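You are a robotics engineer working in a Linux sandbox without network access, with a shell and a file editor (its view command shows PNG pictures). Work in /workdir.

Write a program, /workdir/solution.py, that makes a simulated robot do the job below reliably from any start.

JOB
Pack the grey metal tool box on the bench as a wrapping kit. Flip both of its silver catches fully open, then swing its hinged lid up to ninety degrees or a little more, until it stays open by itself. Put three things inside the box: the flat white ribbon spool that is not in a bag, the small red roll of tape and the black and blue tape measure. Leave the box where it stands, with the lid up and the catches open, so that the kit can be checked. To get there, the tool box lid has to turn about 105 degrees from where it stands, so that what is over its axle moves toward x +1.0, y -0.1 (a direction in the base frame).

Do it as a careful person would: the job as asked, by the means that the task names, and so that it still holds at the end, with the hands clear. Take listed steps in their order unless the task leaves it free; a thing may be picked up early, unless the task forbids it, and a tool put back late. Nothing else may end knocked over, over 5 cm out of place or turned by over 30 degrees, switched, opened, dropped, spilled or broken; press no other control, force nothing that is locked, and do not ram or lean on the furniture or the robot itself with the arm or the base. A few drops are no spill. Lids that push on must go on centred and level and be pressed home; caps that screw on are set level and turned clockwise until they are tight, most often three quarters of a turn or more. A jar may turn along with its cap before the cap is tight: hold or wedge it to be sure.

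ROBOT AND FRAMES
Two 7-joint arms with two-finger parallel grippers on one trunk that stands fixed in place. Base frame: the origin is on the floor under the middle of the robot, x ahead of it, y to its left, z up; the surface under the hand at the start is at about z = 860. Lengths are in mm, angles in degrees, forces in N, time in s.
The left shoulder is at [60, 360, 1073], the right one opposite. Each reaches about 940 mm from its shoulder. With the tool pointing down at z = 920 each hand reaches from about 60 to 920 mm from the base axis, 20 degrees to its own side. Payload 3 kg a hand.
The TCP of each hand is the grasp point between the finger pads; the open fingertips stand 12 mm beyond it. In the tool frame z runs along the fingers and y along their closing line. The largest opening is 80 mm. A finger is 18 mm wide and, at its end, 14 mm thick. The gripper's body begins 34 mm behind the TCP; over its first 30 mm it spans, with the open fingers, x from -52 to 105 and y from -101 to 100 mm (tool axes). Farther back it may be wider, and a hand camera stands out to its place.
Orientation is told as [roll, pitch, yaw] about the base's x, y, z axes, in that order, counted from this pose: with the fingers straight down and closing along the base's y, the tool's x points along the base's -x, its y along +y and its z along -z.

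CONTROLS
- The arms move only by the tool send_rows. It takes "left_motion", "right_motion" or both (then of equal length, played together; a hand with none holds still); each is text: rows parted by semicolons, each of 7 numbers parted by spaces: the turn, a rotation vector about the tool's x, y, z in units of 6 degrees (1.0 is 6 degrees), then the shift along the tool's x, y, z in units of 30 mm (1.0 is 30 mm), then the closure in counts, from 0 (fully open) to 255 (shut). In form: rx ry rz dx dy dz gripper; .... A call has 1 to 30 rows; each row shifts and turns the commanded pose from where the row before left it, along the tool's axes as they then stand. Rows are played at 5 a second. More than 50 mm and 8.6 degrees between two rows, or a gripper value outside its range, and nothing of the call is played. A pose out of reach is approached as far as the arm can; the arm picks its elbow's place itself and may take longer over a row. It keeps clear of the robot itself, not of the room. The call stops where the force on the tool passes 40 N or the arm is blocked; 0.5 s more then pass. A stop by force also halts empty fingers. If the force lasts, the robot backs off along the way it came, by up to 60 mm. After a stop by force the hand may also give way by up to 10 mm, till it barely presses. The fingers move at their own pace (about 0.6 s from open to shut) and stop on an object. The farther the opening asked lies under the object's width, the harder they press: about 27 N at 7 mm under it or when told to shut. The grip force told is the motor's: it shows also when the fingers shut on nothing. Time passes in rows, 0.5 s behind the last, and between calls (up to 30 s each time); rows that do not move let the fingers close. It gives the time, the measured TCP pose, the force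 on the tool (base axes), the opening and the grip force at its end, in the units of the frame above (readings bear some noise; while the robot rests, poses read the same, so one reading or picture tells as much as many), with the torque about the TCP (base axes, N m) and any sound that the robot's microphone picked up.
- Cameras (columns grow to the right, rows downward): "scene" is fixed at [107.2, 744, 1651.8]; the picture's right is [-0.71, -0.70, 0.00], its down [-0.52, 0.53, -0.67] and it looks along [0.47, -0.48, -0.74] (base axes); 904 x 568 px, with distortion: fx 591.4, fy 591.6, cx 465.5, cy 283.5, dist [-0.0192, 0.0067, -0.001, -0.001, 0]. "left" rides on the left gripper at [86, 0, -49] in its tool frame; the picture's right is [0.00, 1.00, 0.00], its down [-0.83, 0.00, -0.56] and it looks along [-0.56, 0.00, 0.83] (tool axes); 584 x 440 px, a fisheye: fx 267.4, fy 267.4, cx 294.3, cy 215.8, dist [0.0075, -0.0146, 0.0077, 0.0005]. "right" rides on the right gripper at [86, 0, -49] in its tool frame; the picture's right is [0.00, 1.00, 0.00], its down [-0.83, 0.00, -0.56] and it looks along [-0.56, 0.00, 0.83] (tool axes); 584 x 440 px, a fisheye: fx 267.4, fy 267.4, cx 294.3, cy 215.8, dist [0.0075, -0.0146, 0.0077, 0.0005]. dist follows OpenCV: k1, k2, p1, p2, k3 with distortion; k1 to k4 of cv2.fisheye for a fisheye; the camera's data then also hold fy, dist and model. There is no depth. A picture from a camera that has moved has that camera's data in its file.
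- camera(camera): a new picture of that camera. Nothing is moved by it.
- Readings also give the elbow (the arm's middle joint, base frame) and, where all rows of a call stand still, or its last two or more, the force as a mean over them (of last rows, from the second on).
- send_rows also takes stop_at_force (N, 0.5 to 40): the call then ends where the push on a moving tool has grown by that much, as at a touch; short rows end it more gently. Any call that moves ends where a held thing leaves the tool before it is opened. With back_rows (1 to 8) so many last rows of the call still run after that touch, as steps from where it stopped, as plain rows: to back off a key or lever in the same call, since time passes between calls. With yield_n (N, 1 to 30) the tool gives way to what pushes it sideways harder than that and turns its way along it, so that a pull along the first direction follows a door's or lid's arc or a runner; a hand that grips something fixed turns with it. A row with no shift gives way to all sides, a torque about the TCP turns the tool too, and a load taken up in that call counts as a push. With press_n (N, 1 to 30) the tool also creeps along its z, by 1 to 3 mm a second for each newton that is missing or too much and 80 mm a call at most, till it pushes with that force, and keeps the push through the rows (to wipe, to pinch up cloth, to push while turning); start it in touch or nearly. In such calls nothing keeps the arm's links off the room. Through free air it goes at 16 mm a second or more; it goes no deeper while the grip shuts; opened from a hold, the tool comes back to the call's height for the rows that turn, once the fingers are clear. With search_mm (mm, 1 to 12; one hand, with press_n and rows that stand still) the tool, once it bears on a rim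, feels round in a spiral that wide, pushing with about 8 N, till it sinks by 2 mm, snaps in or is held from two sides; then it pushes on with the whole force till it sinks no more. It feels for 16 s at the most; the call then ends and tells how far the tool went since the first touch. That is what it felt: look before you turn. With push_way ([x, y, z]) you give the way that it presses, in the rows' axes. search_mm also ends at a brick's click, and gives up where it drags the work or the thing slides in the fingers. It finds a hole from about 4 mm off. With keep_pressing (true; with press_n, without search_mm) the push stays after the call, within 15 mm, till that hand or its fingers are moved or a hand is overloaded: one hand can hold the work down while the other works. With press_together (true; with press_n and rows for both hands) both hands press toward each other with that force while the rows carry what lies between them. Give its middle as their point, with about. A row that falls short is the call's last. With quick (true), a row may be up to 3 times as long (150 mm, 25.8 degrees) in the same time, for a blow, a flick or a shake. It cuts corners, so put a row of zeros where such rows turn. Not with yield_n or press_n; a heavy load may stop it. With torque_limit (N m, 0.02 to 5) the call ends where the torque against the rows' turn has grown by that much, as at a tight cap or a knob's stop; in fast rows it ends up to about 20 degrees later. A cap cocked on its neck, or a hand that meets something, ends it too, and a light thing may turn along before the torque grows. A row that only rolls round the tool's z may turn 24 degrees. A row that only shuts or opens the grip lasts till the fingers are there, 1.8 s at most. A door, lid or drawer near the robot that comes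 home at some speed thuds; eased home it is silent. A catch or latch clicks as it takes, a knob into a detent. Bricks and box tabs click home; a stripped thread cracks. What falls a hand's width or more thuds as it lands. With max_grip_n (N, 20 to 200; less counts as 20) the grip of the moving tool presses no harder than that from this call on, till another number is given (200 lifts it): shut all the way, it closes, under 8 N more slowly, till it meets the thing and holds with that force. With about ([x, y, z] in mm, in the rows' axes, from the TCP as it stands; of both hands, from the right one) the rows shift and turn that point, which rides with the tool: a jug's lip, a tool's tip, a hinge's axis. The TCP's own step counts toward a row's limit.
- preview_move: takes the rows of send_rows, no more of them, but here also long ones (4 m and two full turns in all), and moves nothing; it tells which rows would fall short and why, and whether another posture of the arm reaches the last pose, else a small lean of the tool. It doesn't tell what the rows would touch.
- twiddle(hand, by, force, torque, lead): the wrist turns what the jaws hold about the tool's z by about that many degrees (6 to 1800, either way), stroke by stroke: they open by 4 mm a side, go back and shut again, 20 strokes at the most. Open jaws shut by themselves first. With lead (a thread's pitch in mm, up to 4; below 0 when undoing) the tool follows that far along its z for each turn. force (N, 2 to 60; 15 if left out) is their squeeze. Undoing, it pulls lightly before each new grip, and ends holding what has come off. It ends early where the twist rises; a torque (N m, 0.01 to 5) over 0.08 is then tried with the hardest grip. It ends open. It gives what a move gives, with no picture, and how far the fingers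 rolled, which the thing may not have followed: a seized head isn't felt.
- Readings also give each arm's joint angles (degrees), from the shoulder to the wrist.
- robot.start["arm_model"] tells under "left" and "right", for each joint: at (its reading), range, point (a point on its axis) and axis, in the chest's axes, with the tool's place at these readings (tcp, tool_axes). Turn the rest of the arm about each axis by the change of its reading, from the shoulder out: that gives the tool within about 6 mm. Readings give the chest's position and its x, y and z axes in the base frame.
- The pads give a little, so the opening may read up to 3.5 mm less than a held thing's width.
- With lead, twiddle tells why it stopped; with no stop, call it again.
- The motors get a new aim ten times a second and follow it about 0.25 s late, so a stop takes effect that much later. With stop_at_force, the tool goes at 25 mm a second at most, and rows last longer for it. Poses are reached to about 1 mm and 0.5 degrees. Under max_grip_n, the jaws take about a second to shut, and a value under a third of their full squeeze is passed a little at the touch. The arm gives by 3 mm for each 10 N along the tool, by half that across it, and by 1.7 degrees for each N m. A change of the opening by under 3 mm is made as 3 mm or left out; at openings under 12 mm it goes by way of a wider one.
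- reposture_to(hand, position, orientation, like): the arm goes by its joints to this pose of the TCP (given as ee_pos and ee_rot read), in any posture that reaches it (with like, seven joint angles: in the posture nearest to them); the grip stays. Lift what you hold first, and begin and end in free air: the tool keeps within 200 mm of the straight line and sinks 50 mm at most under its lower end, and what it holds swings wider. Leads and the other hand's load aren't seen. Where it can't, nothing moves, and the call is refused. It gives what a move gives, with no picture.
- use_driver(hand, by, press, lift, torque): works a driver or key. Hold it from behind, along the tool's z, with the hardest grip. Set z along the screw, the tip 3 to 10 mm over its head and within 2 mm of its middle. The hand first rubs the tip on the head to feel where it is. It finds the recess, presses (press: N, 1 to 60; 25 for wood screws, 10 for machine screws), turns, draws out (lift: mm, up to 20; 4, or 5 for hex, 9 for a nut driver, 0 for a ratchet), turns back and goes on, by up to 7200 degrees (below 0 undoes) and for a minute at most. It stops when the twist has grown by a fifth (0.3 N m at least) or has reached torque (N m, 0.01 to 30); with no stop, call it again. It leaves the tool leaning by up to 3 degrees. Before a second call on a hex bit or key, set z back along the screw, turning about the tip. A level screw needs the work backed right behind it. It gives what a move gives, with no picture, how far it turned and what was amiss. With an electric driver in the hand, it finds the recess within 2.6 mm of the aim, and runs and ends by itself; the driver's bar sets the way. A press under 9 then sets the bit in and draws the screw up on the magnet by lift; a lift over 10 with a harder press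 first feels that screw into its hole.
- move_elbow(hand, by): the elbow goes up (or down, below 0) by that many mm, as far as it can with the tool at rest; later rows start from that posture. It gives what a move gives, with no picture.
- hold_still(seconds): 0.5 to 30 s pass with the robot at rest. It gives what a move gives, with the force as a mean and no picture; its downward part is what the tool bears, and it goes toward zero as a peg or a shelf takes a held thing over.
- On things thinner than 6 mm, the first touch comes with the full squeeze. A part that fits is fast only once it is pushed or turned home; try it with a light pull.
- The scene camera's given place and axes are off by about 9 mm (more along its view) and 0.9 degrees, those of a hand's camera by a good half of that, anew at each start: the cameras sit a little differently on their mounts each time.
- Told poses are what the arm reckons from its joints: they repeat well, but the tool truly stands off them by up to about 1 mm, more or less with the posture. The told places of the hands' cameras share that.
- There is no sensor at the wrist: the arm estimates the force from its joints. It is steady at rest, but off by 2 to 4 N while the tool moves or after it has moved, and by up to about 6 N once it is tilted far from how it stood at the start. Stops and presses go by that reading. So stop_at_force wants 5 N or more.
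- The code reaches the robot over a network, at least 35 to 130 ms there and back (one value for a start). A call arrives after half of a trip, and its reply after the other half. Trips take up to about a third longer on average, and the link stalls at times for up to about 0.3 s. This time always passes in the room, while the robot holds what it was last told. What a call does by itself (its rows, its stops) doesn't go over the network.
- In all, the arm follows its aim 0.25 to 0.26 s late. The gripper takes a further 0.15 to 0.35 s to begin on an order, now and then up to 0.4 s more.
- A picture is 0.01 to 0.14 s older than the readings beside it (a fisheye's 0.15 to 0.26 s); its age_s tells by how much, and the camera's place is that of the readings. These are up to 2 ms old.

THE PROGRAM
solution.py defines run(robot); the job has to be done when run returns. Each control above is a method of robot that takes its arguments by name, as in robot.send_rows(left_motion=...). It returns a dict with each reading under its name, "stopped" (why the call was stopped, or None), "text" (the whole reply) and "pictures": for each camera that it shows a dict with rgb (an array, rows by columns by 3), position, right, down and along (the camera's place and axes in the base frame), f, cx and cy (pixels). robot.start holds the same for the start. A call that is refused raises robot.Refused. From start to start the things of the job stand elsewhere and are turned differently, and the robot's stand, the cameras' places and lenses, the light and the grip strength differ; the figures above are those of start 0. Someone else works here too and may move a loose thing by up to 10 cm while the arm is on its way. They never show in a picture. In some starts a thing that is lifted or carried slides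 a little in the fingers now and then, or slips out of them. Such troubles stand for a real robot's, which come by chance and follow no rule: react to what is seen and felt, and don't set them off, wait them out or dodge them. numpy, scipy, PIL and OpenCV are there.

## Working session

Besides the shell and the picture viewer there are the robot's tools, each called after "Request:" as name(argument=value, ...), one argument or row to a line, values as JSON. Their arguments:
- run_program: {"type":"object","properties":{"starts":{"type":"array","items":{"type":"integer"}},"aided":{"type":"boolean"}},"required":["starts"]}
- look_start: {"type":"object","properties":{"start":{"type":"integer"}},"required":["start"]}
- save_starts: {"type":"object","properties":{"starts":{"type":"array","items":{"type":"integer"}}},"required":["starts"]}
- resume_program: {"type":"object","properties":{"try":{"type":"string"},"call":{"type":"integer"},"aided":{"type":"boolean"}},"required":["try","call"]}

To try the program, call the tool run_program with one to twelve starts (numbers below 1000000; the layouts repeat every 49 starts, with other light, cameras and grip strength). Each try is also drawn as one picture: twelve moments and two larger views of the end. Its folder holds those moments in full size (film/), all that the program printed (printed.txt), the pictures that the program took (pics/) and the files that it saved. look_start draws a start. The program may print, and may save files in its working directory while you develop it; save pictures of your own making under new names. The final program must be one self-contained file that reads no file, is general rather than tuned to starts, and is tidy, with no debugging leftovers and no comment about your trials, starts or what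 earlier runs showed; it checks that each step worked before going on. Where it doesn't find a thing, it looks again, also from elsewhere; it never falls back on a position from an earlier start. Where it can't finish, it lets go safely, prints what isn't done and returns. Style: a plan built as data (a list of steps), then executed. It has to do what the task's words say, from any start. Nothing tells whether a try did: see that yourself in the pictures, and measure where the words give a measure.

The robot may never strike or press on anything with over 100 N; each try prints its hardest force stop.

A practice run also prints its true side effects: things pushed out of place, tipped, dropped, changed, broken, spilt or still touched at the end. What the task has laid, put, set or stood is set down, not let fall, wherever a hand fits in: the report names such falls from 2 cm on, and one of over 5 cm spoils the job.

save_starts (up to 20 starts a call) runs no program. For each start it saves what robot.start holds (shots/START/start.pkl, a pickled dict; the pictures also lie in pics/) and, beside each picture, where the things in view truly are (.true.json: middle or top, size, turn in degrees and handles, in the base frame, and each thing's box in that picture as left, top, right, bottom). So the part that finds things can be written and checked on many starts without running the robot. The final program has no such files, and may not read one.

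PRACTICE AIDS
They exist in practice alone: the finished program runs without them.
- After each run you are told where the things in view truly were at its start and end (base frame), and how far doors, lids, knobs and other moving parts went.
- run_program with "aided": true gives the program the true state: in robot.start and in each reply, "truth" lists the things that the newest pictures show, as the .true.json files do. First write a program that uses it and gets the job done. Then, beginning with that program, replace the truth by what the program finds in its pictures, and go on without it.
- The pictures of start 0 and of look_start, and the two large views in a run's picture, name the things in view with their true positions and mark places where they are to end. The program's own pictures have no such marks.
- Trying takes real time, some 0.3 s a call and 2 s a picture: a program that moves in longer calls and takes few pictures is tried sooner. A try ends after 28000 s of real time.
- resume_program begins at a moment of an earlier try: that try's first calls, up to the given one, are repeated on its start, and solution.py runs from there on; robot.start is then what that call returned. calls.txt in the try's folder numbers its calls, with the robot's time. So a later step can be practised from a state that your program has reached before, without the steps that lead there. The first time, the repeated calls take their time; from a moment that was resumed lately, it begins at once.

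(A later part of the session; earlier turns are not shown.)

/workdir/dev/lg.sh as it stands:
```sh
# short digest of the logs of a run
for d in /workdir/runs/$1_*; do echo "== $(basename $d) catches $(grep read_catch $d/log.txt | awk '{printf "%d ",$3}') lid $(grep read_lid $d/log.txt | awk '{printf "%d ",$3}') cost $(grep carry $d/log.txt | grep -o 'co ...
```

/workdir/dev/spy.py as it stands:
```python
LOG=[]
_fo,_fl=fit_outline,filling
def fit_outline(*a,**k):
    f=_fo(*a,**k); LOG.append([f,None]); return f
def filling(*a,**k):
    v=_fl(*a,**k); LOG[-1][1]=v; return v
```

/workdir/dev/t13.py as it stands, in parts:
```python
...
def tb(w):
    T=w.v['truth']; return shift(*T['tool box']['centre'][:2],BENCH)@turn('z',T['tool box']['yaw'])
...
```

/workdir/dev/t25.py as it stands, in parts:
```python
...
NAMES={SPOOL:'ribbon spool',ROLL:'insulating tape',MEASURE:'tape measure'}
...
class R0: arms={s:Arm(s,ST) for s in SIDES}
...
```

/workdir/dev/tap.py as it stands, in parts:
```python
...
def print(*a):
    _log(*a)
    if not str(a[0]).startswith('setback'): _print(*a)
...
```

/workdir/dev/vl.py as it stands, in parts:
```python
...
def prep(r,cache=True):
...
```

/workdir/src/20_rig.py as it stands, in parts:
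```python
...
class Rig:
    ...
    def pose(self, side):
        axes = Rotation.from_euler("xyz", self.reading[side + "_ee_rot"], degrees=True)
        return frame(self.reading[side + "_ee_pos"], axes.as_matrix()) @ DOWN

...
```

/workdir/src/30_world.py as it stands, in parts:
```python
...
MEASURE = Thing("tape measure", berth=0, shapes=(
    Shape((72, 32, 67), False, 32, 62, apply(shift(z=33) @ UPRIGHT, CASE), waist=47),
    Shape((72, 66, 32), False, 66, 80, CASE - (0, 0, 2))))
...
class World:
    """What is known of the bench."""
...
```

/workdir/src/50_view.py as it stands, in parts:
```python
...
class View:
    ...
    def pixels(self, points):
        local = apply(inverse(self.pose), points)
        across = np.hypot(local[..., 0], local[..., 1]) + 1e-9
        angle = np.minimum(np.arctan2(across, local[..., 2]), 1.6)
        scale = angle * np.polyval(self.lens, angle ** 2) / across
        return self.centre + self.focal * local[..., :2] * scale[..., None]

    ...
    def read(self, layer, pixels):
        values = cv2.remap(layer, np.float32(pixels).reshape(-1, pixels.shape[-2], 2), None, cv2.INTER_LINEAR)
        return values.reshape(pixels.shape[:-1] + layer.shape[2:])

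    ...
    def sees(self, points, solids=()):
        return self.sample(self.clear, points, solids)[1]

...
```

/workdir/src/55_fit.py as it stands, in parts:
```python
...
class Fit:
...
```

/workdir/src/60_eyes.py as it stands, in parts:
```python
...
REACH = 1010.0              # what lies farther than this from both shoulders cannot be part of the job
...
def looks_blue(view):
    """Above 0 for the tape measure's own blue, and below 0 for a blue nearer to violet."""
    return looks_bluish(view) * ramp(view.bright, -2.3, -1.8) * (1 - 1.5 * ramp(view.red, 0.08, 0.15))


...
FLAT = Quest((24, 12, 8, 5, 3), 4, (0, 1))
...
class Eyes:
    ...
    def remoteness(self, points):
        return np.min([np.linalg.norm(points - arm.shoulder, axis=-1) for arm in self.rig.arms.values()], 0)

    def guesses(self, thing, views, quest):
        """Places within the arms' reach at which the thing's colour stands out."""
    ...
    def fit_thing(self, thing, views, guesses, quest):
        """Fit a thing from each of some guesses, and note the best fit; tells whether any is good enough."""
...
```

Request:
run_program(
  starts=[217,218,219,220,221,222,223,224],
  aided=true,
)

```text
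start 217: the program ran to its end; ended at 549 s after 220 calls; force stops 0; side effects: none; picture: runs/019_start217/film.png
truly, at the start (base frame, mm): left tool box catch middle [739.0, -360.0, 980.0], turned to 0.0 degrees (shut 0.0, open 80.0); right tool box catch middle [736.0, -120.0, 980.0], turned to 0.0 degrees (shut 0.0, open 80.0); tool box lid middle [633.0, -235.0, 1000.0], turned to -0.0 degrees (shut 0.0, open 105.0); ribbon spool middle [927.0, 347.0, 872.0], turned -90.0 degrees; insulating tape middle [362.0, 451.0, 869.0], turned 46.0 degrees; tool box middle [633.0, -235.0, 920.0], turned 91.0 degrees; tape measure middle [519.0, 97.0, 893.0], turned -103.0 degrees; small white box middle [698.0, 83.0, 890.0], turned -81.0 degrees; bagged tool handle middle [648.0, 222.0, 871.0], turned -54.0 degrees; bagged pink case middle [854.0, 145.0, 876.0], turned -70.0 degrees
truly, at the end (base frame, mm): left tool box catch middle [739.0, -373.0, 959.0], turned to 80.0 degrees (shut 0.0, open 80.0); right tool box catch middle [736.0, -133.0, 959.0], turned to 80.0 degrees (shut 0.0, open 80.0); tool box lid middle [490.0, -237.0, 1069.0], turned to 105.0 degrees (shut 0.0, open 105.0); ribbon spool middle [625.0, -345.0, 876.0], turned -25.0 degrees; tool box top [633.0, -235.0, 864.0], turned 91.0 degrees; insulating tape middle [629.0, -311.0, 897.0], turned -171.0 degrees; tool box middle [633.0, -235.0, 920.0], turned 91.0 degrees; tape measure middle [626.0, -215.0, 897.0], turned 173.0 degrees
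truly, parts that move: left tool box catch turns from 0 (shut) to 80 (open) degrees: 0 at the start, 0 to 80 on the way, 80 at the end; right tool box catch turns from 0 (shut) to 80 (open) degrees: 0 at the start, 0 to 80 on the way, 80 at the end; tool box lid turns from 0 (shut) to 105 (open) degrees: -0 at the start, -0 to 105 on the way, 105 at the end; barcode scanner trigger turns from 0 (shut) to 12 (open) degrees: -0 at the start, -0 to -0 on the way, -0 at the end; right carton flap turns from 0 (shut) to 190 (open) degrees: -0 at the start, -0 to -0 on the way, -0 at the end; left carton flap turns from 0 (shut) to 190 (open) degrees: -0 at the start, -0 to -0 on the way, -0 at the end; parcel scale tare button slides from 0 (shut) to 2 (open) mm: -0 at the start, -0 to -0 on the way, -0 at the end; clamshell lid turns from 0 (shut) to 170 (open) degrees: -0 at the start, -0 to -0 on the way, -0 at the end
the kit is packed

start 218: the program ran to its end; ended at 442 s after 193 calls; force stops 0; side effects: none; picture: runs/019_start218/film.png
truly, at the start (base frame, mm): left tool box catch middle [693.0, -184.0, 980.0], turned to 0.0 degrees (shut 0.0, open 80.0); right tool box catch middle [455.0, -152.0, 980.0], turned to 0.0 degrees (shut 0.0, open 80.0); tool box lid middle [554.0, -270.0, 1000.0], turned to -0.0 degrees (shut 0.0, open 105.0); ribbon spool middle [877.0, 347.0, 872.0], turned -90.0 degrees; insulating tape middle [278.0, 227.0, 869.0], turned -171.0 degrees; tool box middle [554.0, -270.0, 920.0], turned 172.0 degrees; tape measure middle [414.0, 93.0, 893.0], turned -90.0 degrees; small white box middle [648.0, 84.0, 890.0], turned -81.0 degrees; barcode scanner trigger middle [819.0, -478.0, 985.0], turned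 to -0.0 degrees (shut 0.0, open 12.0); barcode scanner middle [830.0, -510.0, 956.0], turned -160.0 degrees; bagged tool handle middle [598.0, 222.0, 871.0], turned -54.0 degrees
truly, at the end (base frame, mm): left tool box catch middle [705.0, -185.0, 959.0], turned to 80.0 degrees (shut 0.0, open 80.0); right tool box catch middle [467.0, -153.0, 959.0], turned to 80.0 degrees (shut 0.0, open 80.0); tool box lid middle [534.0, -412.0, 1069.0], turned to 105.0 degrees (shut 0.0, open 105.0); ribbon spool middle [448.0, -239.0, 876.0], turned 117.0 degrees; tool box middle [553.0, -270.0, 920.0], turned 172.0 degrees; tape measure middle [571.0, -300.0, 880.0], turned 83.0 degrees
truly, parts that move: left tool box catch turns from 0 (shut) to 80 (open) degrees: 0 at the start, 0 to 80 on the way, 80 at the end; right tool box catch turns from 0 (shut) to 80 (open) degrees: 0 at the start, 0 to 80 on the way, 80 at the end; tool box lid turns from 0 (shut) to 105 (open) degrees: -0 at the start, -0 to 105 on the way, 105 at the end; barcode scanner trigger turns from 0 (shut) to 12 (open) degrees: -0 at the start, -0 to -0 on the way, -0 at the end; parcel scale tare button slides from 0 (shut) to 2 (open) mm: -0 at the start, -0 to -0 on the way, -0 at the end; right carton flap turns from 0 (shut) to 190 (open) degrees: -0 at the start, -0 to -0 on the way, -0 at the end; left carton flap turns from 0 (shut) to 190 (open) degrees: -0 at the start, -0 to -0 on the way, -0 at the end; clamshell lid turns from 0 (shut) to 170 (open) degrees: -0 at the start, -0 to -0 on the way, -0 at the end
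the kit is packed

start 219: the program ran to its end; ended at 443 s after 194 calls; force stops 0; side effects: none; picture: runs/019_start219/film.png
truly, at the start (base frame, mm): left tool box catch middle [460.0, -124.0, 980.0], turned to 0.0 degrees (shut 0.0, open 80.0); right tool box catch middle [481.0, -363.0, 980.0], turned to 0.0 degrees (shut 0.0, open 80.0); tool box lid middle [575.0, -240.0, 1000.0], turned to -0.0 degrees (shut 0.0, open 105.0); ribbon spool middle [827.0, 347.0, 872.0], turned -90.0 degrees; insulating tape middle [382.0, 109.0, 869.0], turned -66.0 degrees; tool box middle [575.0, -240.0, 920.0], turned -85.0 degrees; tape measure middle [358.0, 12.0, 893.0], turned 74.0 degrees; small white box middle [598.0, 84.0, 890.0], turned -81.0 degrees; bagged tool handle middle [548.0, 222.0, 871.0], turned -54.0 degrees; bagged pink case middle [754.0, 145.0, 876.0], turned -70.0 degrees; barcode scanner trigger middle [769.0, -478.0, 985.0], turned to -0.0 degrees (shut 0.0, open 12.0); packing tape roll middle [754.0, -48.0, 896.0], turned -90.0 degrees
truly, at the end (base frame, mm): left tool box catch middle [458.0, -112.0, 959.0], turned to 80.0 degrees (shut 0.0, open 80.0); right tool box catch middle [480.0, -351.0, 959.0], turned to 80.0 degrees (shut 0.0, open 80.0); tool box lid middle [717.0, -229.0, 1069.0], turned to 105.0 degrees (shut 0.0, open 105.0); ribbon spool middle [558.0, -134.0, 876.0], turned 24.0 degrees; tool box top [574.0, -241.0, 864.0], turned -85.0 degrees; insulating tape middle [575.0, -316.0, 873.0], turned 10.0 degrees; tool box middle [574.0, -241.0, 920.0], turned -85.0 degrees; tape measure middle [528.0, -245.0, 897.0], turned -175.0 degrees
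truly, parts that move: left tool box catch turns from 0 (shut) to 80 (open) degrees: 0 at the start, 0 to 80 on the way, 80 at the end; right tool box catch turns from 0 (shut) to 80 (open) degrees: 0 at the start, 0 to 80 on the way, 80 at the end; tool box lid turns from 0 (shut) to 105 (open) degrees: -0 at the start, -0 to 105 on the way, 105 at the end; barcode scanner trigger turns from 0 (shut) to 12 (open) degrees: -0 at the start, -0 to -0 on the way, -0 at the end; parcel scale tare button slides from 0 (shut) to 2 (open) mm: -0 at the start, -0 to -0 on the way, -0 at the end; right carton flap turns from 0 (shut) to 190 (open) degrees: -0 at the start, -0 to -0 on the way, -0 at the end; terminal scrap key slides from 0 (shut) to 2 (open) mm: -0 at the start, -0 to -0 on the way, -0 at the end; terminal void key slides from 0 (shut) to 2 (open) mm: -0 at the start, -0 to -0 on the way, -0 at the end
the kit is packed

start 220: the program ran to its end; ended at 504 s after 211 calls; force stops 0; side effects: none; picture: runs/019_start220/film.png
truly, at the start (base frame, mm): left tool box catch middle [681.0, -346.0, 980.0], turned to 0.0 degrees (shut 0.0, open 80.0); right tool box catch middle [749.0, -116.0, 980.0], turned to 0.0 degrees (shut 0.0, open 80.0); tool box lid middle [617.0, -196.0, 1000.0], turned to -0.0 degrees (shut 0.0, open 105.0); ribbon spool middle [927.0, 447.0, 872.0], turned -90.0 degrees; insulating tape middle [519.0, 133.0, 869.0], turned -65.0 degrees; tool box middle [617.0, -196.0, 920.0], turned 74.0 degrees; tape measure middle [330.0, 325.0, 893.0], turned 55.0 degrees; small white box middle [698.0, 183.0, 890.0], turned -81.0 degrees; bagged tool handle middle [648.0, 322.0, 871.0], turned -54.0 degrees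; packing tape roll middle [854.0, 52.0, 896.0], turned -90.0 degrees
truly, at the end (base frame, mm): left tool box catch middle [678.0, -358.0, 959.0], turned to 80.0 degrees (shut 0.0, open 80.0); right tool box catch middle [745.0, -128.0, 959.0], turned to 80.0 degrees (shut 0.0, open 80.0); tool box lid middle [479.0, -155.0, 1069.0], turned to 105.0 degrees (shut 0.0, open 105.0); ribbon spool middle [654.0, -88.0, 876.0], turned 52.0 degrees; tool box top [617.0, -196.0, 864.0], turned 74.0 degrees; insulating tape middle [591.0, -265.0, 873.0], turned -143.0 degrees; tool box middle [617.0, -196.0, 920.0], turned 74.0 degrees; tape measure middle [623.0, -195.0, 897.0], turned 163.0 degrees
truly, parts that move: left tool box catch turns from 0 (shut) to 80 (open) degrees: 0 at the start, 0 to 80 on the way, 80 at the end; right tool box catch turns from 0 (shut) to 80 (open) degrees: 0 at the start, 0 to 80 on the way, 80 at the end; tool box lid turns from 0 (shut) to 105 (open) degrees: -0 at the start, -0 to 105 on the way, 105 at the end; parcel scale tare button slides from 0 (shut) to 2 (open) mm: -0 at the start, -0 to -0 on the way, -0 at the end; barcode scanner trigger turns from 0 (shut) to 12 (open) degrees: -0 at the start, -0 to -0 on the way, -0 at the end; right carton flap turns from 0 (shut) to 190 (open) degrees: -0 at the start, -0 to -0 on the way, -0 at the end; left carton flap turns from 0 (shut) to 190 (open) degrees: -0 at the start, -0 to -0 on the way, -0 at the end; clamshell lid turns from 0 (shut) to 170 (open) degrees: -0 at the start, -0 to -0 on the way, -0 at the end
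the kit is packed

start 221: the program ran to its end; ended at 349 s after 154 calls; force stops 0; side effects: none; picture: runs/019_start221/film.png
truly, at the start (base frame, mm): left tool box catch middle [374.0, -276.0, 980.0], turned to 0.0 degrees (shut 0.0, open 80.0); right tool box catch middle [614.0, -278.0, 980.0], turned to 0.0 degrees (shut 0.0, open 80.0); tool box lid middle [501.0, -173.0, 1000.0], turned to -0.0 degrees (shut 0.0, open 105.0); ribbon spool middle [827.0, 397.0, 872.0], turned -90.0 degrees; insulating tape middle [368.0, 437.0, 869.0], turned 150.0 degrees; tool box middle [501.0, -173.0, 920.0], turned -1.0 degrees; tape measure middle [218.0, 194.0, 893.0], turned -4.0 degrees; barcode scanner trigger middle [769.0, -428.0, 985.0], turned to -0.0 degrees (shut 0.0, open 12.0)
truly, at the end (base frame, mm): left tool box catch middle [361.0, -276.0, 959.0], turned to 80.0 degrees (shut 0.0, open 80.0); right tool box catch middle [601.0, -278.0, 959.0], turned to 80.0 degrees (shut 0.0, open 80.0); tool box lid middle [502.0, -30.0, 1069.0], turned to 105.0 degrees (shut 0.0, open 105.0); ribbon spool middle [394.0, -177.0, 876.0], turned 111.0 degrees; tool box top [501.0, -173.0, 864.0], turned 0.0 degrees; insulating tape middle [578.0, -169.0, 873.0], turned -175.0 degrees; tool box middle [501.0, -173.0, 920.0], turned 0.0 degrees; tape measure middle [502.0, -217.0, 897.0], turned 90.0 degrees
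truly, parts that move: left tool box catch turns from 0 (shut) to 80 (open) degrees: 0 at the start, 0 to 80 on the way, 80 at the end; right tool box catch turns from 0 (shut) to 80 (open) degrees: 0 at the start, 0 to 80 on the way, 80 at the end; tool box lid turns from 0 (shut) to 105 (open) degrees: -0 at the start, -0 to 105 on the way, 105 at the end; barcode scanner trigger turns from 0 (shut) to 12 (open) degrees: -0 at the start, -0 to -0 on the way, -0 at the end; parcel scale tare button slides from 0 (shut) to 2 (open) mm: -0 at the start, -0 to -0 on the way, -0 at the end; right carton flap turns from 0 (shut) to 190 (open) degrees: -0 at the start, -0 to -0 on the way, -0 at the end; clamshell lid turns from 0 (shut) to 170 (open) degrees: -0 at the start, -0 to -0 on the way, -0 at the end; left carton flap turns from 0 (shut) to 190 (open) degrees: -0 at the start, -0 to -0 on the way, -0 at the end
the kit is packed

start 222: the program ran to its end; ended at 582 s after 253 calls; force stops 0; side effects: none; picture: runs/019_start222/film.png
truly, at the start (base frame, mm): left tool box catch middle [427.0, -296.0, 980.0], turned to 0.0 degrees (shut 0.0, open 80.0); right tool box catch middle [651.0, -382.0, 980.0], turned to 0.0 degrees (shut 0.0, open 80.0); tool box lid middle [582.0, -244.0, 1000.0], turned to -0.0 degrees (shut 0.0, open 105.0); ribbon spool middle [927.0, 447.0, 872.0], turned -90.0 degrees; insulating tape middle [394.0, 298.0, 869.0], turned -81.0 degrees; tool box middle [582.0, -244.0, 920.0], turned -21.0 degrees; tape measure middle [311.0, 144.0, 893.0], turned -69.0 degrees; small white box middle [698.0, 184.0, 890.0], turned -81.0 degrees; parcel scale tare button middle [584.0, -565.0, 879.0], slid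 to -0.0 (shut 0.0, open 2.0)
truly, at the end (base frame, mm): left tool box catch middle [414.0, -291.0, 959.0], turned to 80.0 degrees (shut 0.0, open 80.0); right tool box catch middle [638.0, -378.0, 959.0], turned to 80.0 degrees (shut 0.0, open 80.0); tool box lid middle [633.0, -110.0, 1069.0], turned to 105.0 degrees (shut 0.0, open 105.0); ribbon spool middle [488.0, -193.0, 876.0], turned -30.0 degrees; tool box top [581.0, -244.0, 864.0], turned -21.0 degrees; insulating tape middle [642.0, -299.0, 873.0], turned 100.0 degrees; tool box middle [581.0, -244.0, 920.0], turned -21.0 degrees; tape measure middle [564.0, -287.0, 897.0], turned -111.0 degrees
truly, parts that move: left tool box catch turns from 0 (shut) to 80 (open) degrees: 0 at the start, 0 to 80 on the way, 80 at the end; right tool box catch turns from 0 (shut) to 80 (open) degrees: 0 at the start, 0 to 80 on the way, 80 at the end; tool box lid turns from 0 (shut) to 105 (open) degrees: -0 at the start, -0 to 105 on the way, 105 at the end; parcel scale tare button slides from 0 (shut) to 2 (open) mm: -0 at the start, -0 to -0 on the way, -0 at the end; barcode scanner trigger turns from 0 (shut) to 12 (open) degrees: -0 at the start, -0 to -0 on the way, -0 at the end; clamshell lid turns from 0 (shut) to 170 (open) degrees: -0 at the start, -0 to -0 on the way, -0 at the end
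the kit is packed

start 223: the program ran to its end; ended at 450 s after 188 calls; force stops 0; side effects: none; picture: runs/019_start223/film.png
truly, at the start (base frame, mm): left tool box catch middle [522.0, -344.0, 980.0], turned to 0.0 degrees (shut 0.0, open 80.0); right tool box catch middle [755.0, -400.0, 980.0], turned to 0.0 degrees (shut 0.0, open 80.0); tool box lid middle [669.0, -272.0, 1000.0], turned to -0.0 degrees (shut 0.0, open 105.0); ribbon spool middle [927.0, 347.0, 872.0], turned -90.0 degrees; insulating tape middle [397.0, 470.0, 869.0], turned -122.0 degrees; tool box middle [669.0, -272.0, 920.0], turned -14.0 degrees; tape measure middle [513.0, 64.0, 893.0], turned 61.0 degrees; small white box middle [698.0, 84.0, 890.0], turned -81.0 degrees; bagged tool handle middle [648.0, 222.0, 871.0], turned -54.0 degrees; barcode scanner trigger middle [869.0, -478.0, 985.0], turned to -0.0 degrees (shut 0.0, open 12.0)
truly, at the end (base frame, mm): left tool box catch middle [508.0, -340.0, 959.0], turned to 80.0 degrees (shut 0.0, open 80.0); right tool box catch middle [741.0, -397.0, 959.0], turned to 80.0 degrees (shut 0.0, open 80.0); tool box lid middle [702.0, -133.0, 1069.0], turned to 105.0 degrees (shut 0.0, open 105.0); ribbon spool middle [562.0, -253.0, 876.0], turned -2.0 degrees; tool box top [668.0, -272.0, 864.0], turned -14.0 degrees; insulating tape middle [735.0, -318.0, 873.0], turned 123.0 degrees; tool box middle [668.0, -272.0, 920.0], turned -14.0 degrees; tape measure middle [657.0, -315.0, 897.0], turned 76.0 degrees
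truly, parts that move: left tool box catch turns from 0 (shut) to 80 (open) degrees: 0 at the start, 0 to 80 on the way, 80 at the end; right tool box catch turns from 0 (shut) to 80 (open) degrees: 0 at the start, 0 to 80 on the way, 80 at the end; tool box lid turns from 0 (shut) to 105 (open) degrees: -0 at the start, -0 to 105 on the way, 105 at the end; barcode scanner trigger turns from 0 (shut) to 12 (open) degrees: -0 at the start, -0 to -0 on the way, -0 at the end; parcel scale tare button slides from 0 (shut) to 2 (open) mm: -0 at the start, -0 to -0 on the way, -0 at the end; right carton flap turns from 0 (shut) to 190 (open) degrees: -0 at the start, -0 to -0 on the way, -0 at the end; left carton flap turns from 0 (shut) to 190 (open) degrees: -0 at the start, -0 to -0 on the way, -0 at the end; clamshell lid turns from 0 (shut) to 170 (open) degrees: -0 at the start, -0 to -0 on the way, -0 at the end
the kit is packed

start 224: the program ran to its end; ended at 384 s after 170 calls; force stops 0; side effects: none; picture: runs/019_start224/film.png
truly, at the start (base frame, mm): left tool box catch middle [397.0, -204.0, 980.0], turned to 0.0 degrees (shut 0.0, open 80.0); right tool box catch middle [462.0, -435.0, 980.0], turned to 0.0 degrees (shut 0.0, open 80.0); tool box lid middle [531.0, -297.0, 1000.0], turned to -0.0 degrees (shut 0.0, open 105.0); ribbon spool middle [827.0, 347.0, 872.0], turned -90.0 degrees; insulating tape middle [266.0, 387.0, 869.0], turned 68.0 degrees; tool box middle [531.0, -297.0, 920.0], turned -74.0 degrees; tape measure middle [243.0, -39.0, 893.0], turned 165.0 degrees; small white box middle [598.0, 84.0, 890.0], turned -81.0 degrees; packing tape roll middle [754.0, -48.0, 896.0], turned -90.0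 degrees; barcode scanner trigger middle [769.0, -478.0, 985.0], turned to -0.0 degrees (shut 0.0, open 12.0); bagged tool handle middle [548.0, 222.0, 871.0], turned -54.0 degrees; barcode scanner middle [780.0, -510.0, 956.0], turned -160.0 degrees; bagged pink case middle [754.0, 145.0, 876.0], turned -70.0 degrees
truly, at the end (base frame, mm): left tool box catch middle [393.0, -193.0, 959.0], turned to 80.0 degrees (shut 0.0, open 80.0); right tool box catch middle [458.0, -424.0, 959.0], turned to 80.0 degrees (shut 0.0, open 80.0); tool box lid middle [669.0, -259.0, 1069.0], turned to 105.0 degrees (shut 0.0, open 105.0); ribbon spool middle [494.0, -198.0, 876.0], turned 33.0 degrees; tool box top [531.0, -298.0, 864.0], turned -74.0 degrees; insulating tape middle [569.0, -367.0, 873.0], turned 38.0 degrees; tool box middle [531.0, -298.0, 920.0], turned -74.0 degrees; tape measure middle [488.0, -310.0, 897.0], turned -164.0 degrees
truly, parts that move: left tool box catch turns from 0 (shut) to 80 (open) degrees: 0 at the start, 0 to 80 on the way, 80 at the end; right tool box catch turns from 0 (shut) to 80 (open) degrees: 0 at the start, 0 to 80 on the way, 80 at the end; tool box lid turns from 0 (shut) to 105 (open) degrees: -0 at the start, -0 to 105 on the way, 105 at the end; barcode scanner trigger turns from 0 (shut) to 12 (open) degrees: -0 at the start, -0 to -0 on the way, -0 at the end; parcel scale tare button slides from 0 (shut) to 2 (open) mm: -0 at the start, -0 to -0 on the way, -0 at the end; right carton flap turns from 0 (shut) to 190 (open) degrees: -0 at the start, -0 to -0 on the way, -0 at the end; terminal void key slides from 0 (shut) to 2 (open) mm: -0 at the start, -0 to -0 on the way, -0 at the end; terminal scrap key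 slides from 0 (shut) to 2 (open) mm: -0 at the start, -0 to -0 on the way, -0 at the end
the kit is packed
```

```bash
cd /workdir; sh dev/lg.sh 019
```

```text
== 019_start217 catches 80 90 75 75  lid 107 107 107 107  cost 1.7+2.0 0.0+8.4 0.1+0.6 0.0+0.6 0.0+10.9 0.6+2.2 0.0+2.2 
  v23 follow_thing roll of tape False [-26.5  82.7   0.5] sh0 s0.00 tilt 0 at [388.0, 368.0, 869.0]
setback (pack the roll of tape): the roll of tape is not where it was
  v33 play right stopped in row 5 (right hand): the held thing left the tool; dz -160.3
setback (pack the tape measure): the right hand fell short of its aim (stopped in row 5 (right hand): the held thing left the
  slip at [ 512.9  110.8 1024.7]
== 019_start218 catches 80 80 75 75  lid 106 106 106 106  cost 0.2+2.8 0.0+0.9 0.0+0.9 0.0+0.0 0.0+8.3 
  v20 follow_thing roll of tape False [-9.6 51.2  0.5] sh0 s0.07 tilt 0 at [287.0, 177.0, 869.0]
setback (pack the roll of tape): the roll of tape is not where it was
  v27 play left stopped in row 7 (left hand): the held thing left the tool;  dz -113.9
setback (pack the tape measure): the left hand fell short of its aim (stopped in row 7 (left hand): the held thing left the t
  slip at [ 413.3   93.2 1071.1]
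  v32 follow_thing tape measure False [-1.8 -3.  -0. ] sh1 s0.22 tilt 90 at [571.0, -300.0, 880.0]
== 019_start219 catches 75 80 80 75  lid 105 105 105 105  cost 0.2+0.9 0.3+0.9 0.2+0.0 0.4+0.0 0.7+0.0 
  v23 play left stopped in row 9 (left hand): the held thing left the tool;  dz -39.7
setback (pack the tape measure): the left hand fell short of its aim (stopped in row 9 (left hand): the held thing left the t
  slip at [ 359.3   10.3 1145.3]
  v27 play left stopped in row 9 (left hand): the held thing left the tool;  dz -48.2
setback (pack the tape measure): the left hand fell short of its aim (stopped in row 9 (left hand): the held thing left the t
  slip at [ 323.   -21.7 1136.8]
== 019_start220 catches 80 90 80 85  lid 105 105 105 105  cost 0.4+1.0 2.0+1.0 0.0+2.2 0.0+1.5 0.0+1.5 0.5+1.3 
  v17 play left stopped in row 4 (left hand): the held thing left the tool;  dz -212.9
setback (pack the ribbon spool): the left hand fell short of its aim (stopped in row 4 (left hand): the held thing left the t
  slip at [866.9 448.4 972.1]
  v19 find_thing ribbon spool True [ 0.3  0.2 -7.5] sh0 s0.93 tilt 6 at [917.0, 445.0, 879.0]
  v20 follow_thing ribbon spool True [-0.1 -1.5 -7.5] sh0 s0.96 tilt 6 at [917.0, 445.0, 879.0]
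  v21 follow_thing ribbon spool True [-2.  -0.6 -7.5] sh0 s0.74 tilt 6 at [917.0, 445.0, 879.0]
  v21 play left stopped in row 8 (left hand): the force on the tool changed  dz 7.6
  v27 play right stopped in row 8 (right hand): the held thing left the tool; dz -108.0
setback (pack the roll of tape): the right hand fell short of its aim (stopped in row 8 (right hand): the held thing left the
  slip at [ 491.7  141.4 1077. ]
  v31 play right stopped in row 4 (right hand): the force on the tool changed dz 16.8
== 019_start221 catches 80 80 80 75  lid 105 105 105 105  cost 0.2+1.1 0.2+0.8 0.0+0.0 
  v17 play left stopped in row 3 (left hand): the force on the tool changed  dz 20.2
== 019_start222 catches 80 75 85 75  lid 105 105 105 105  cost 1.2+0.7 0.0+1.1 0.0+1.7 0.0+1.7 0.0+1.7 0.4+0.0 
  v8 find_thing tape measure False  shNone s0.69 tilt 1 at [311.0, 144.0, 893.0]
  v27 play left stopped in row 4 (left hand): the force on the tool changed  dz 19.1
setback (pack the roll of tape): the right arm was stopped on its way (stopped (right hand): the held thing left the tool; th
  slip at [ 355.3  211.9 1185.7]
  v34 play right stopped in row 4 (right hand): the held thing left the tool; dz -209.9
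setback (pack the roll of tape): the right hand fell short of its aim (stopped in row 4 (right hand): the held thing left the
  slip at [ 463.9  139.3 1185. ]
  v38 play right stopped in row 10 (right hand): the held thing left the tool dz -41.0
setback (pack the roll of tape): the right hand fell short of its aim (stopped in row 10 (right hand): the held thing left th
  slip at [ 470.1  133.2 1144. ]
== 019_start223 catches 80 75 80 85  lid 105 105 105 105  cost 0.5+1.4 0.0+0.9 0.1+0.6 0.0+0.9 0.0+0.0 
== 019_start224 catches 80 80 75 75  lid 106 106 106 106  cost 0.2+0.9 0.1+1.6 0.5+1.0 0.1+0.0 
  v17 play left stopped in row 4 (left hand): the force on the tool changed  dz 19.9
  v20 play right stopped in row 6 (right hand): the held thing left the tool; dz -161.9
setback (pack the roll of tape): the right hand fell short of its aim (stopped in row 6 (right hand): the held thing left the
  slip at [ 277.8  348.  1023.1]
```

```bash
cd /workdir; tail -8 runs/019_start218/log.txt | cut -c1-120; grep -A3 "make room" runs/019_start222/log.txt | head -3;  grep "find_thing tape" runs/019_start222/log.txt; cat > dev/t44.py <<'EOF'
exec(open('/workdir/dev/t25.py').read().split("if __name__=='__main__':")[0]); exec(open('/workdir/dev/spy.py').read())
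import glob,os
ims=[]
for d in sorted(glob.glob('/workdir/runs/01[23469]_*')):
    r=os.path.basename(d); W=prep(r); V=W[:9]; th=MEASURE; E=Eyes(R0,World()); E.world.box=tb(W[0]); T=np.array(V[-1].v['truth'][NAMES[th]]['centre'])
    LOG.clear(); ok=E.fit_thing(th,V,E.guesses(th,V,FLAT),FLAT)
    G=[l for l in LOG if np.linalg.norm(l[0].pose[:2,3]-T[:2])<20]; B=[l for l in LOG if np.linalg.norm(l[0].pose[:2,3]-T[:2])>60 and l[0].support>0.55 and E.remoteness(l[0].pose[:3,3])<REACH]
    f,fill=max(G,key=lambda l:l[0].support) if G else (Fit(0,0,0),0)
    print(r[9:],f'{f.support:.2f} f{fill:.2f}','' if ok else 'MISS',[f'{l[0].support:.2f} f{l[1]:.2f} n{l[0].seen:.1f} {l[0].pose[:2,3].round()}' for l in sorted(B,key=lambda l:-l[1])[:1]],flush=True)
    if r=='019_start222':
        for v in V:
            if v.sees(T[None])[0]:
                c=v.pixels(T); M=np.float32([[3,0,90-3*c[0]],[0,3,90-3*c[1]]]); ims.append(np.vstack([cv2.warpAffine(x,M,(180,180)) for x in (bgr(v.v),np.dstack([np.uint8(128+127*looks_blue(v))]*3))]))
cv2.imwrite('/workdir/dev/m0.png',np.hstack(ims))
EOF
python3 dev/t44.py | grep -v array
```

```text
  v37 read_catch 75.0 true [80.0, 80.0]
  v37 read_catch 75.0 true [80.0, 80.0]
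  v37 follow_thing ribbon spool True [ 0.4  1.  -0.5] sh0 s1.00
  v37 follow_thing roll of tape True [0.3 1.7 0.5] sh0 s0.99
  v37 follow_thing tape measure True [ 5.3 28.9 17.5] sh0 s0.68
  v37 attempt == check the kit True t=435
  v37 attempt == take the hands away True t=442
the kit is packed
  v18 attempt == make room for the lid True t=138
  v19 box_is_in_place True [ 1.2  0.2 -0.2] s0.86
  v20 read_catch 80.0 true [80.0, 0.0]
  v8 find_thing tape measure False  shNone s0.69 tilt 1 at [311.0, 144.0, 893.0]
  v18 find_thing tape measure True [ 0.1 -0.3  0.5] sh0 s0.84
201 0.78 f0.28  []
204 0.89 f0.23  ['0.57 f0.04 n6.9 [616. 432.]']
206 0.84 f0.19  ['0.58 f0.04 n8.0 [571. 247.]']
201 0.78 f0.28  []
208 0.76 f0.14  ['0.58 f0.04 n8.0 [572. 248.]']
209 0.83 f0.17  ['0.57 f0.04 n6.6 [712. 437.]']
211 0.83 f0.14  ['0.57 f0.06 n8.0 [574. 248.]']
197 0.86 f0.19  ['0.56 f0.05 n9.0 [524. 247.]']
198 0.81 f0.16  ['0.59 f0.02 n9.0 [605. 389.]']
199 0.85 f0.13  ['0.62 f0.05 n6.1 [759. 487.]']
200 0.93 f0.20  ['0.55 f0.04 n7.5 [707. 434.]']
202 0.83 f0.14  []
208 0.76 f0.14  ['0.57 f0.04 n8.0 [571. 248.]']
203 0.90 f0.20  ['0.56 f0.02 n7.5 [665. 435.]']
205 0.91 f0.21  ['0.60 f0.04 n6.4 [614. 483.]']
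207 0.90 f0.22  ['0.63 f0.06 n8.0 [605. 388.]']
210 0.77 f0.19  []
217 0.91 f0.14  ['0.57 f0.06 n7.9 [707. 438.]']
218 0.86 f0.17  ['0.57 f0.06 n6.3 [664. 435.]']
219 0.84 f0.13  ['0.58 f0.04 n8.3 [607. 438.]']
220 0.80 f0.19  ['0.56 f0.05 n8.2 [715. 535.]']
221 0.71 f0.28  ['0.57 f0.05 n7.0 [605. 487.]']
222 0.57 f0.25 MISS ['0.59 f0.07 n5.6 [715. 536.]']
223 0.85 f0.15  ['0.57 f0.10 n7.5 [707. 436.]']
224 0.80 f0.22  ['0.58 f0.03 n8.0 [606. 438.]']
```

View /workdir/dev/m0.png

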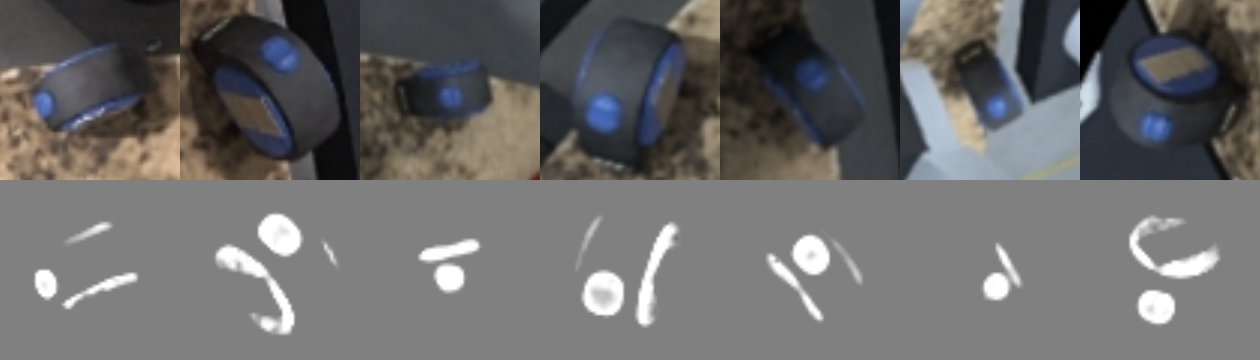

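```bash
cd /workdir && ls && wc -l src/*.py && cat dev/build.sh dev/build_tap.sh dev/lg.sh
```

```text
dev
pics
runs
shots
solution.py
src
start0
  145 src/00_head.py
  145 src/10_arm.py
   73 src/20_rig.py
  151 src/30_world.py
  337 src/40_plan.py
  168 src/50_view.py
  140 src/55_fit.py
  212 src/60_eyes.py
  365 src/70_job.py
 1736 total
cd /workdir && cat src/*.py > solution.py && python3 -c "import solution"
cd /workdir && cat src/*.py dev/tap.py > solution.py && python3 -c "import solution"
# short digest of the logs of a run
for d in /workdir/runs/$1_*; do echo "== $(basename $d) catches $(grep read_catch $d/log.txt | awk '{printf "%d ",$3}') lid $(grep read_lid $d/log.txt | awk '{printf "%d ",$3}') cost $(grep carry $d/log.txt | grep -o 'cost [0-9.+]*' | cut -c6- | tr '\n' ' ')"; grep -E "slip at|tilt|False|way_clear|setback|left out|play" $d/log.txt | grep -v "attempt\|has slipped\|changed.* dz 1[012]\.\|changed.* dz [89]\." | cut -c1-${2:-125}; done
```

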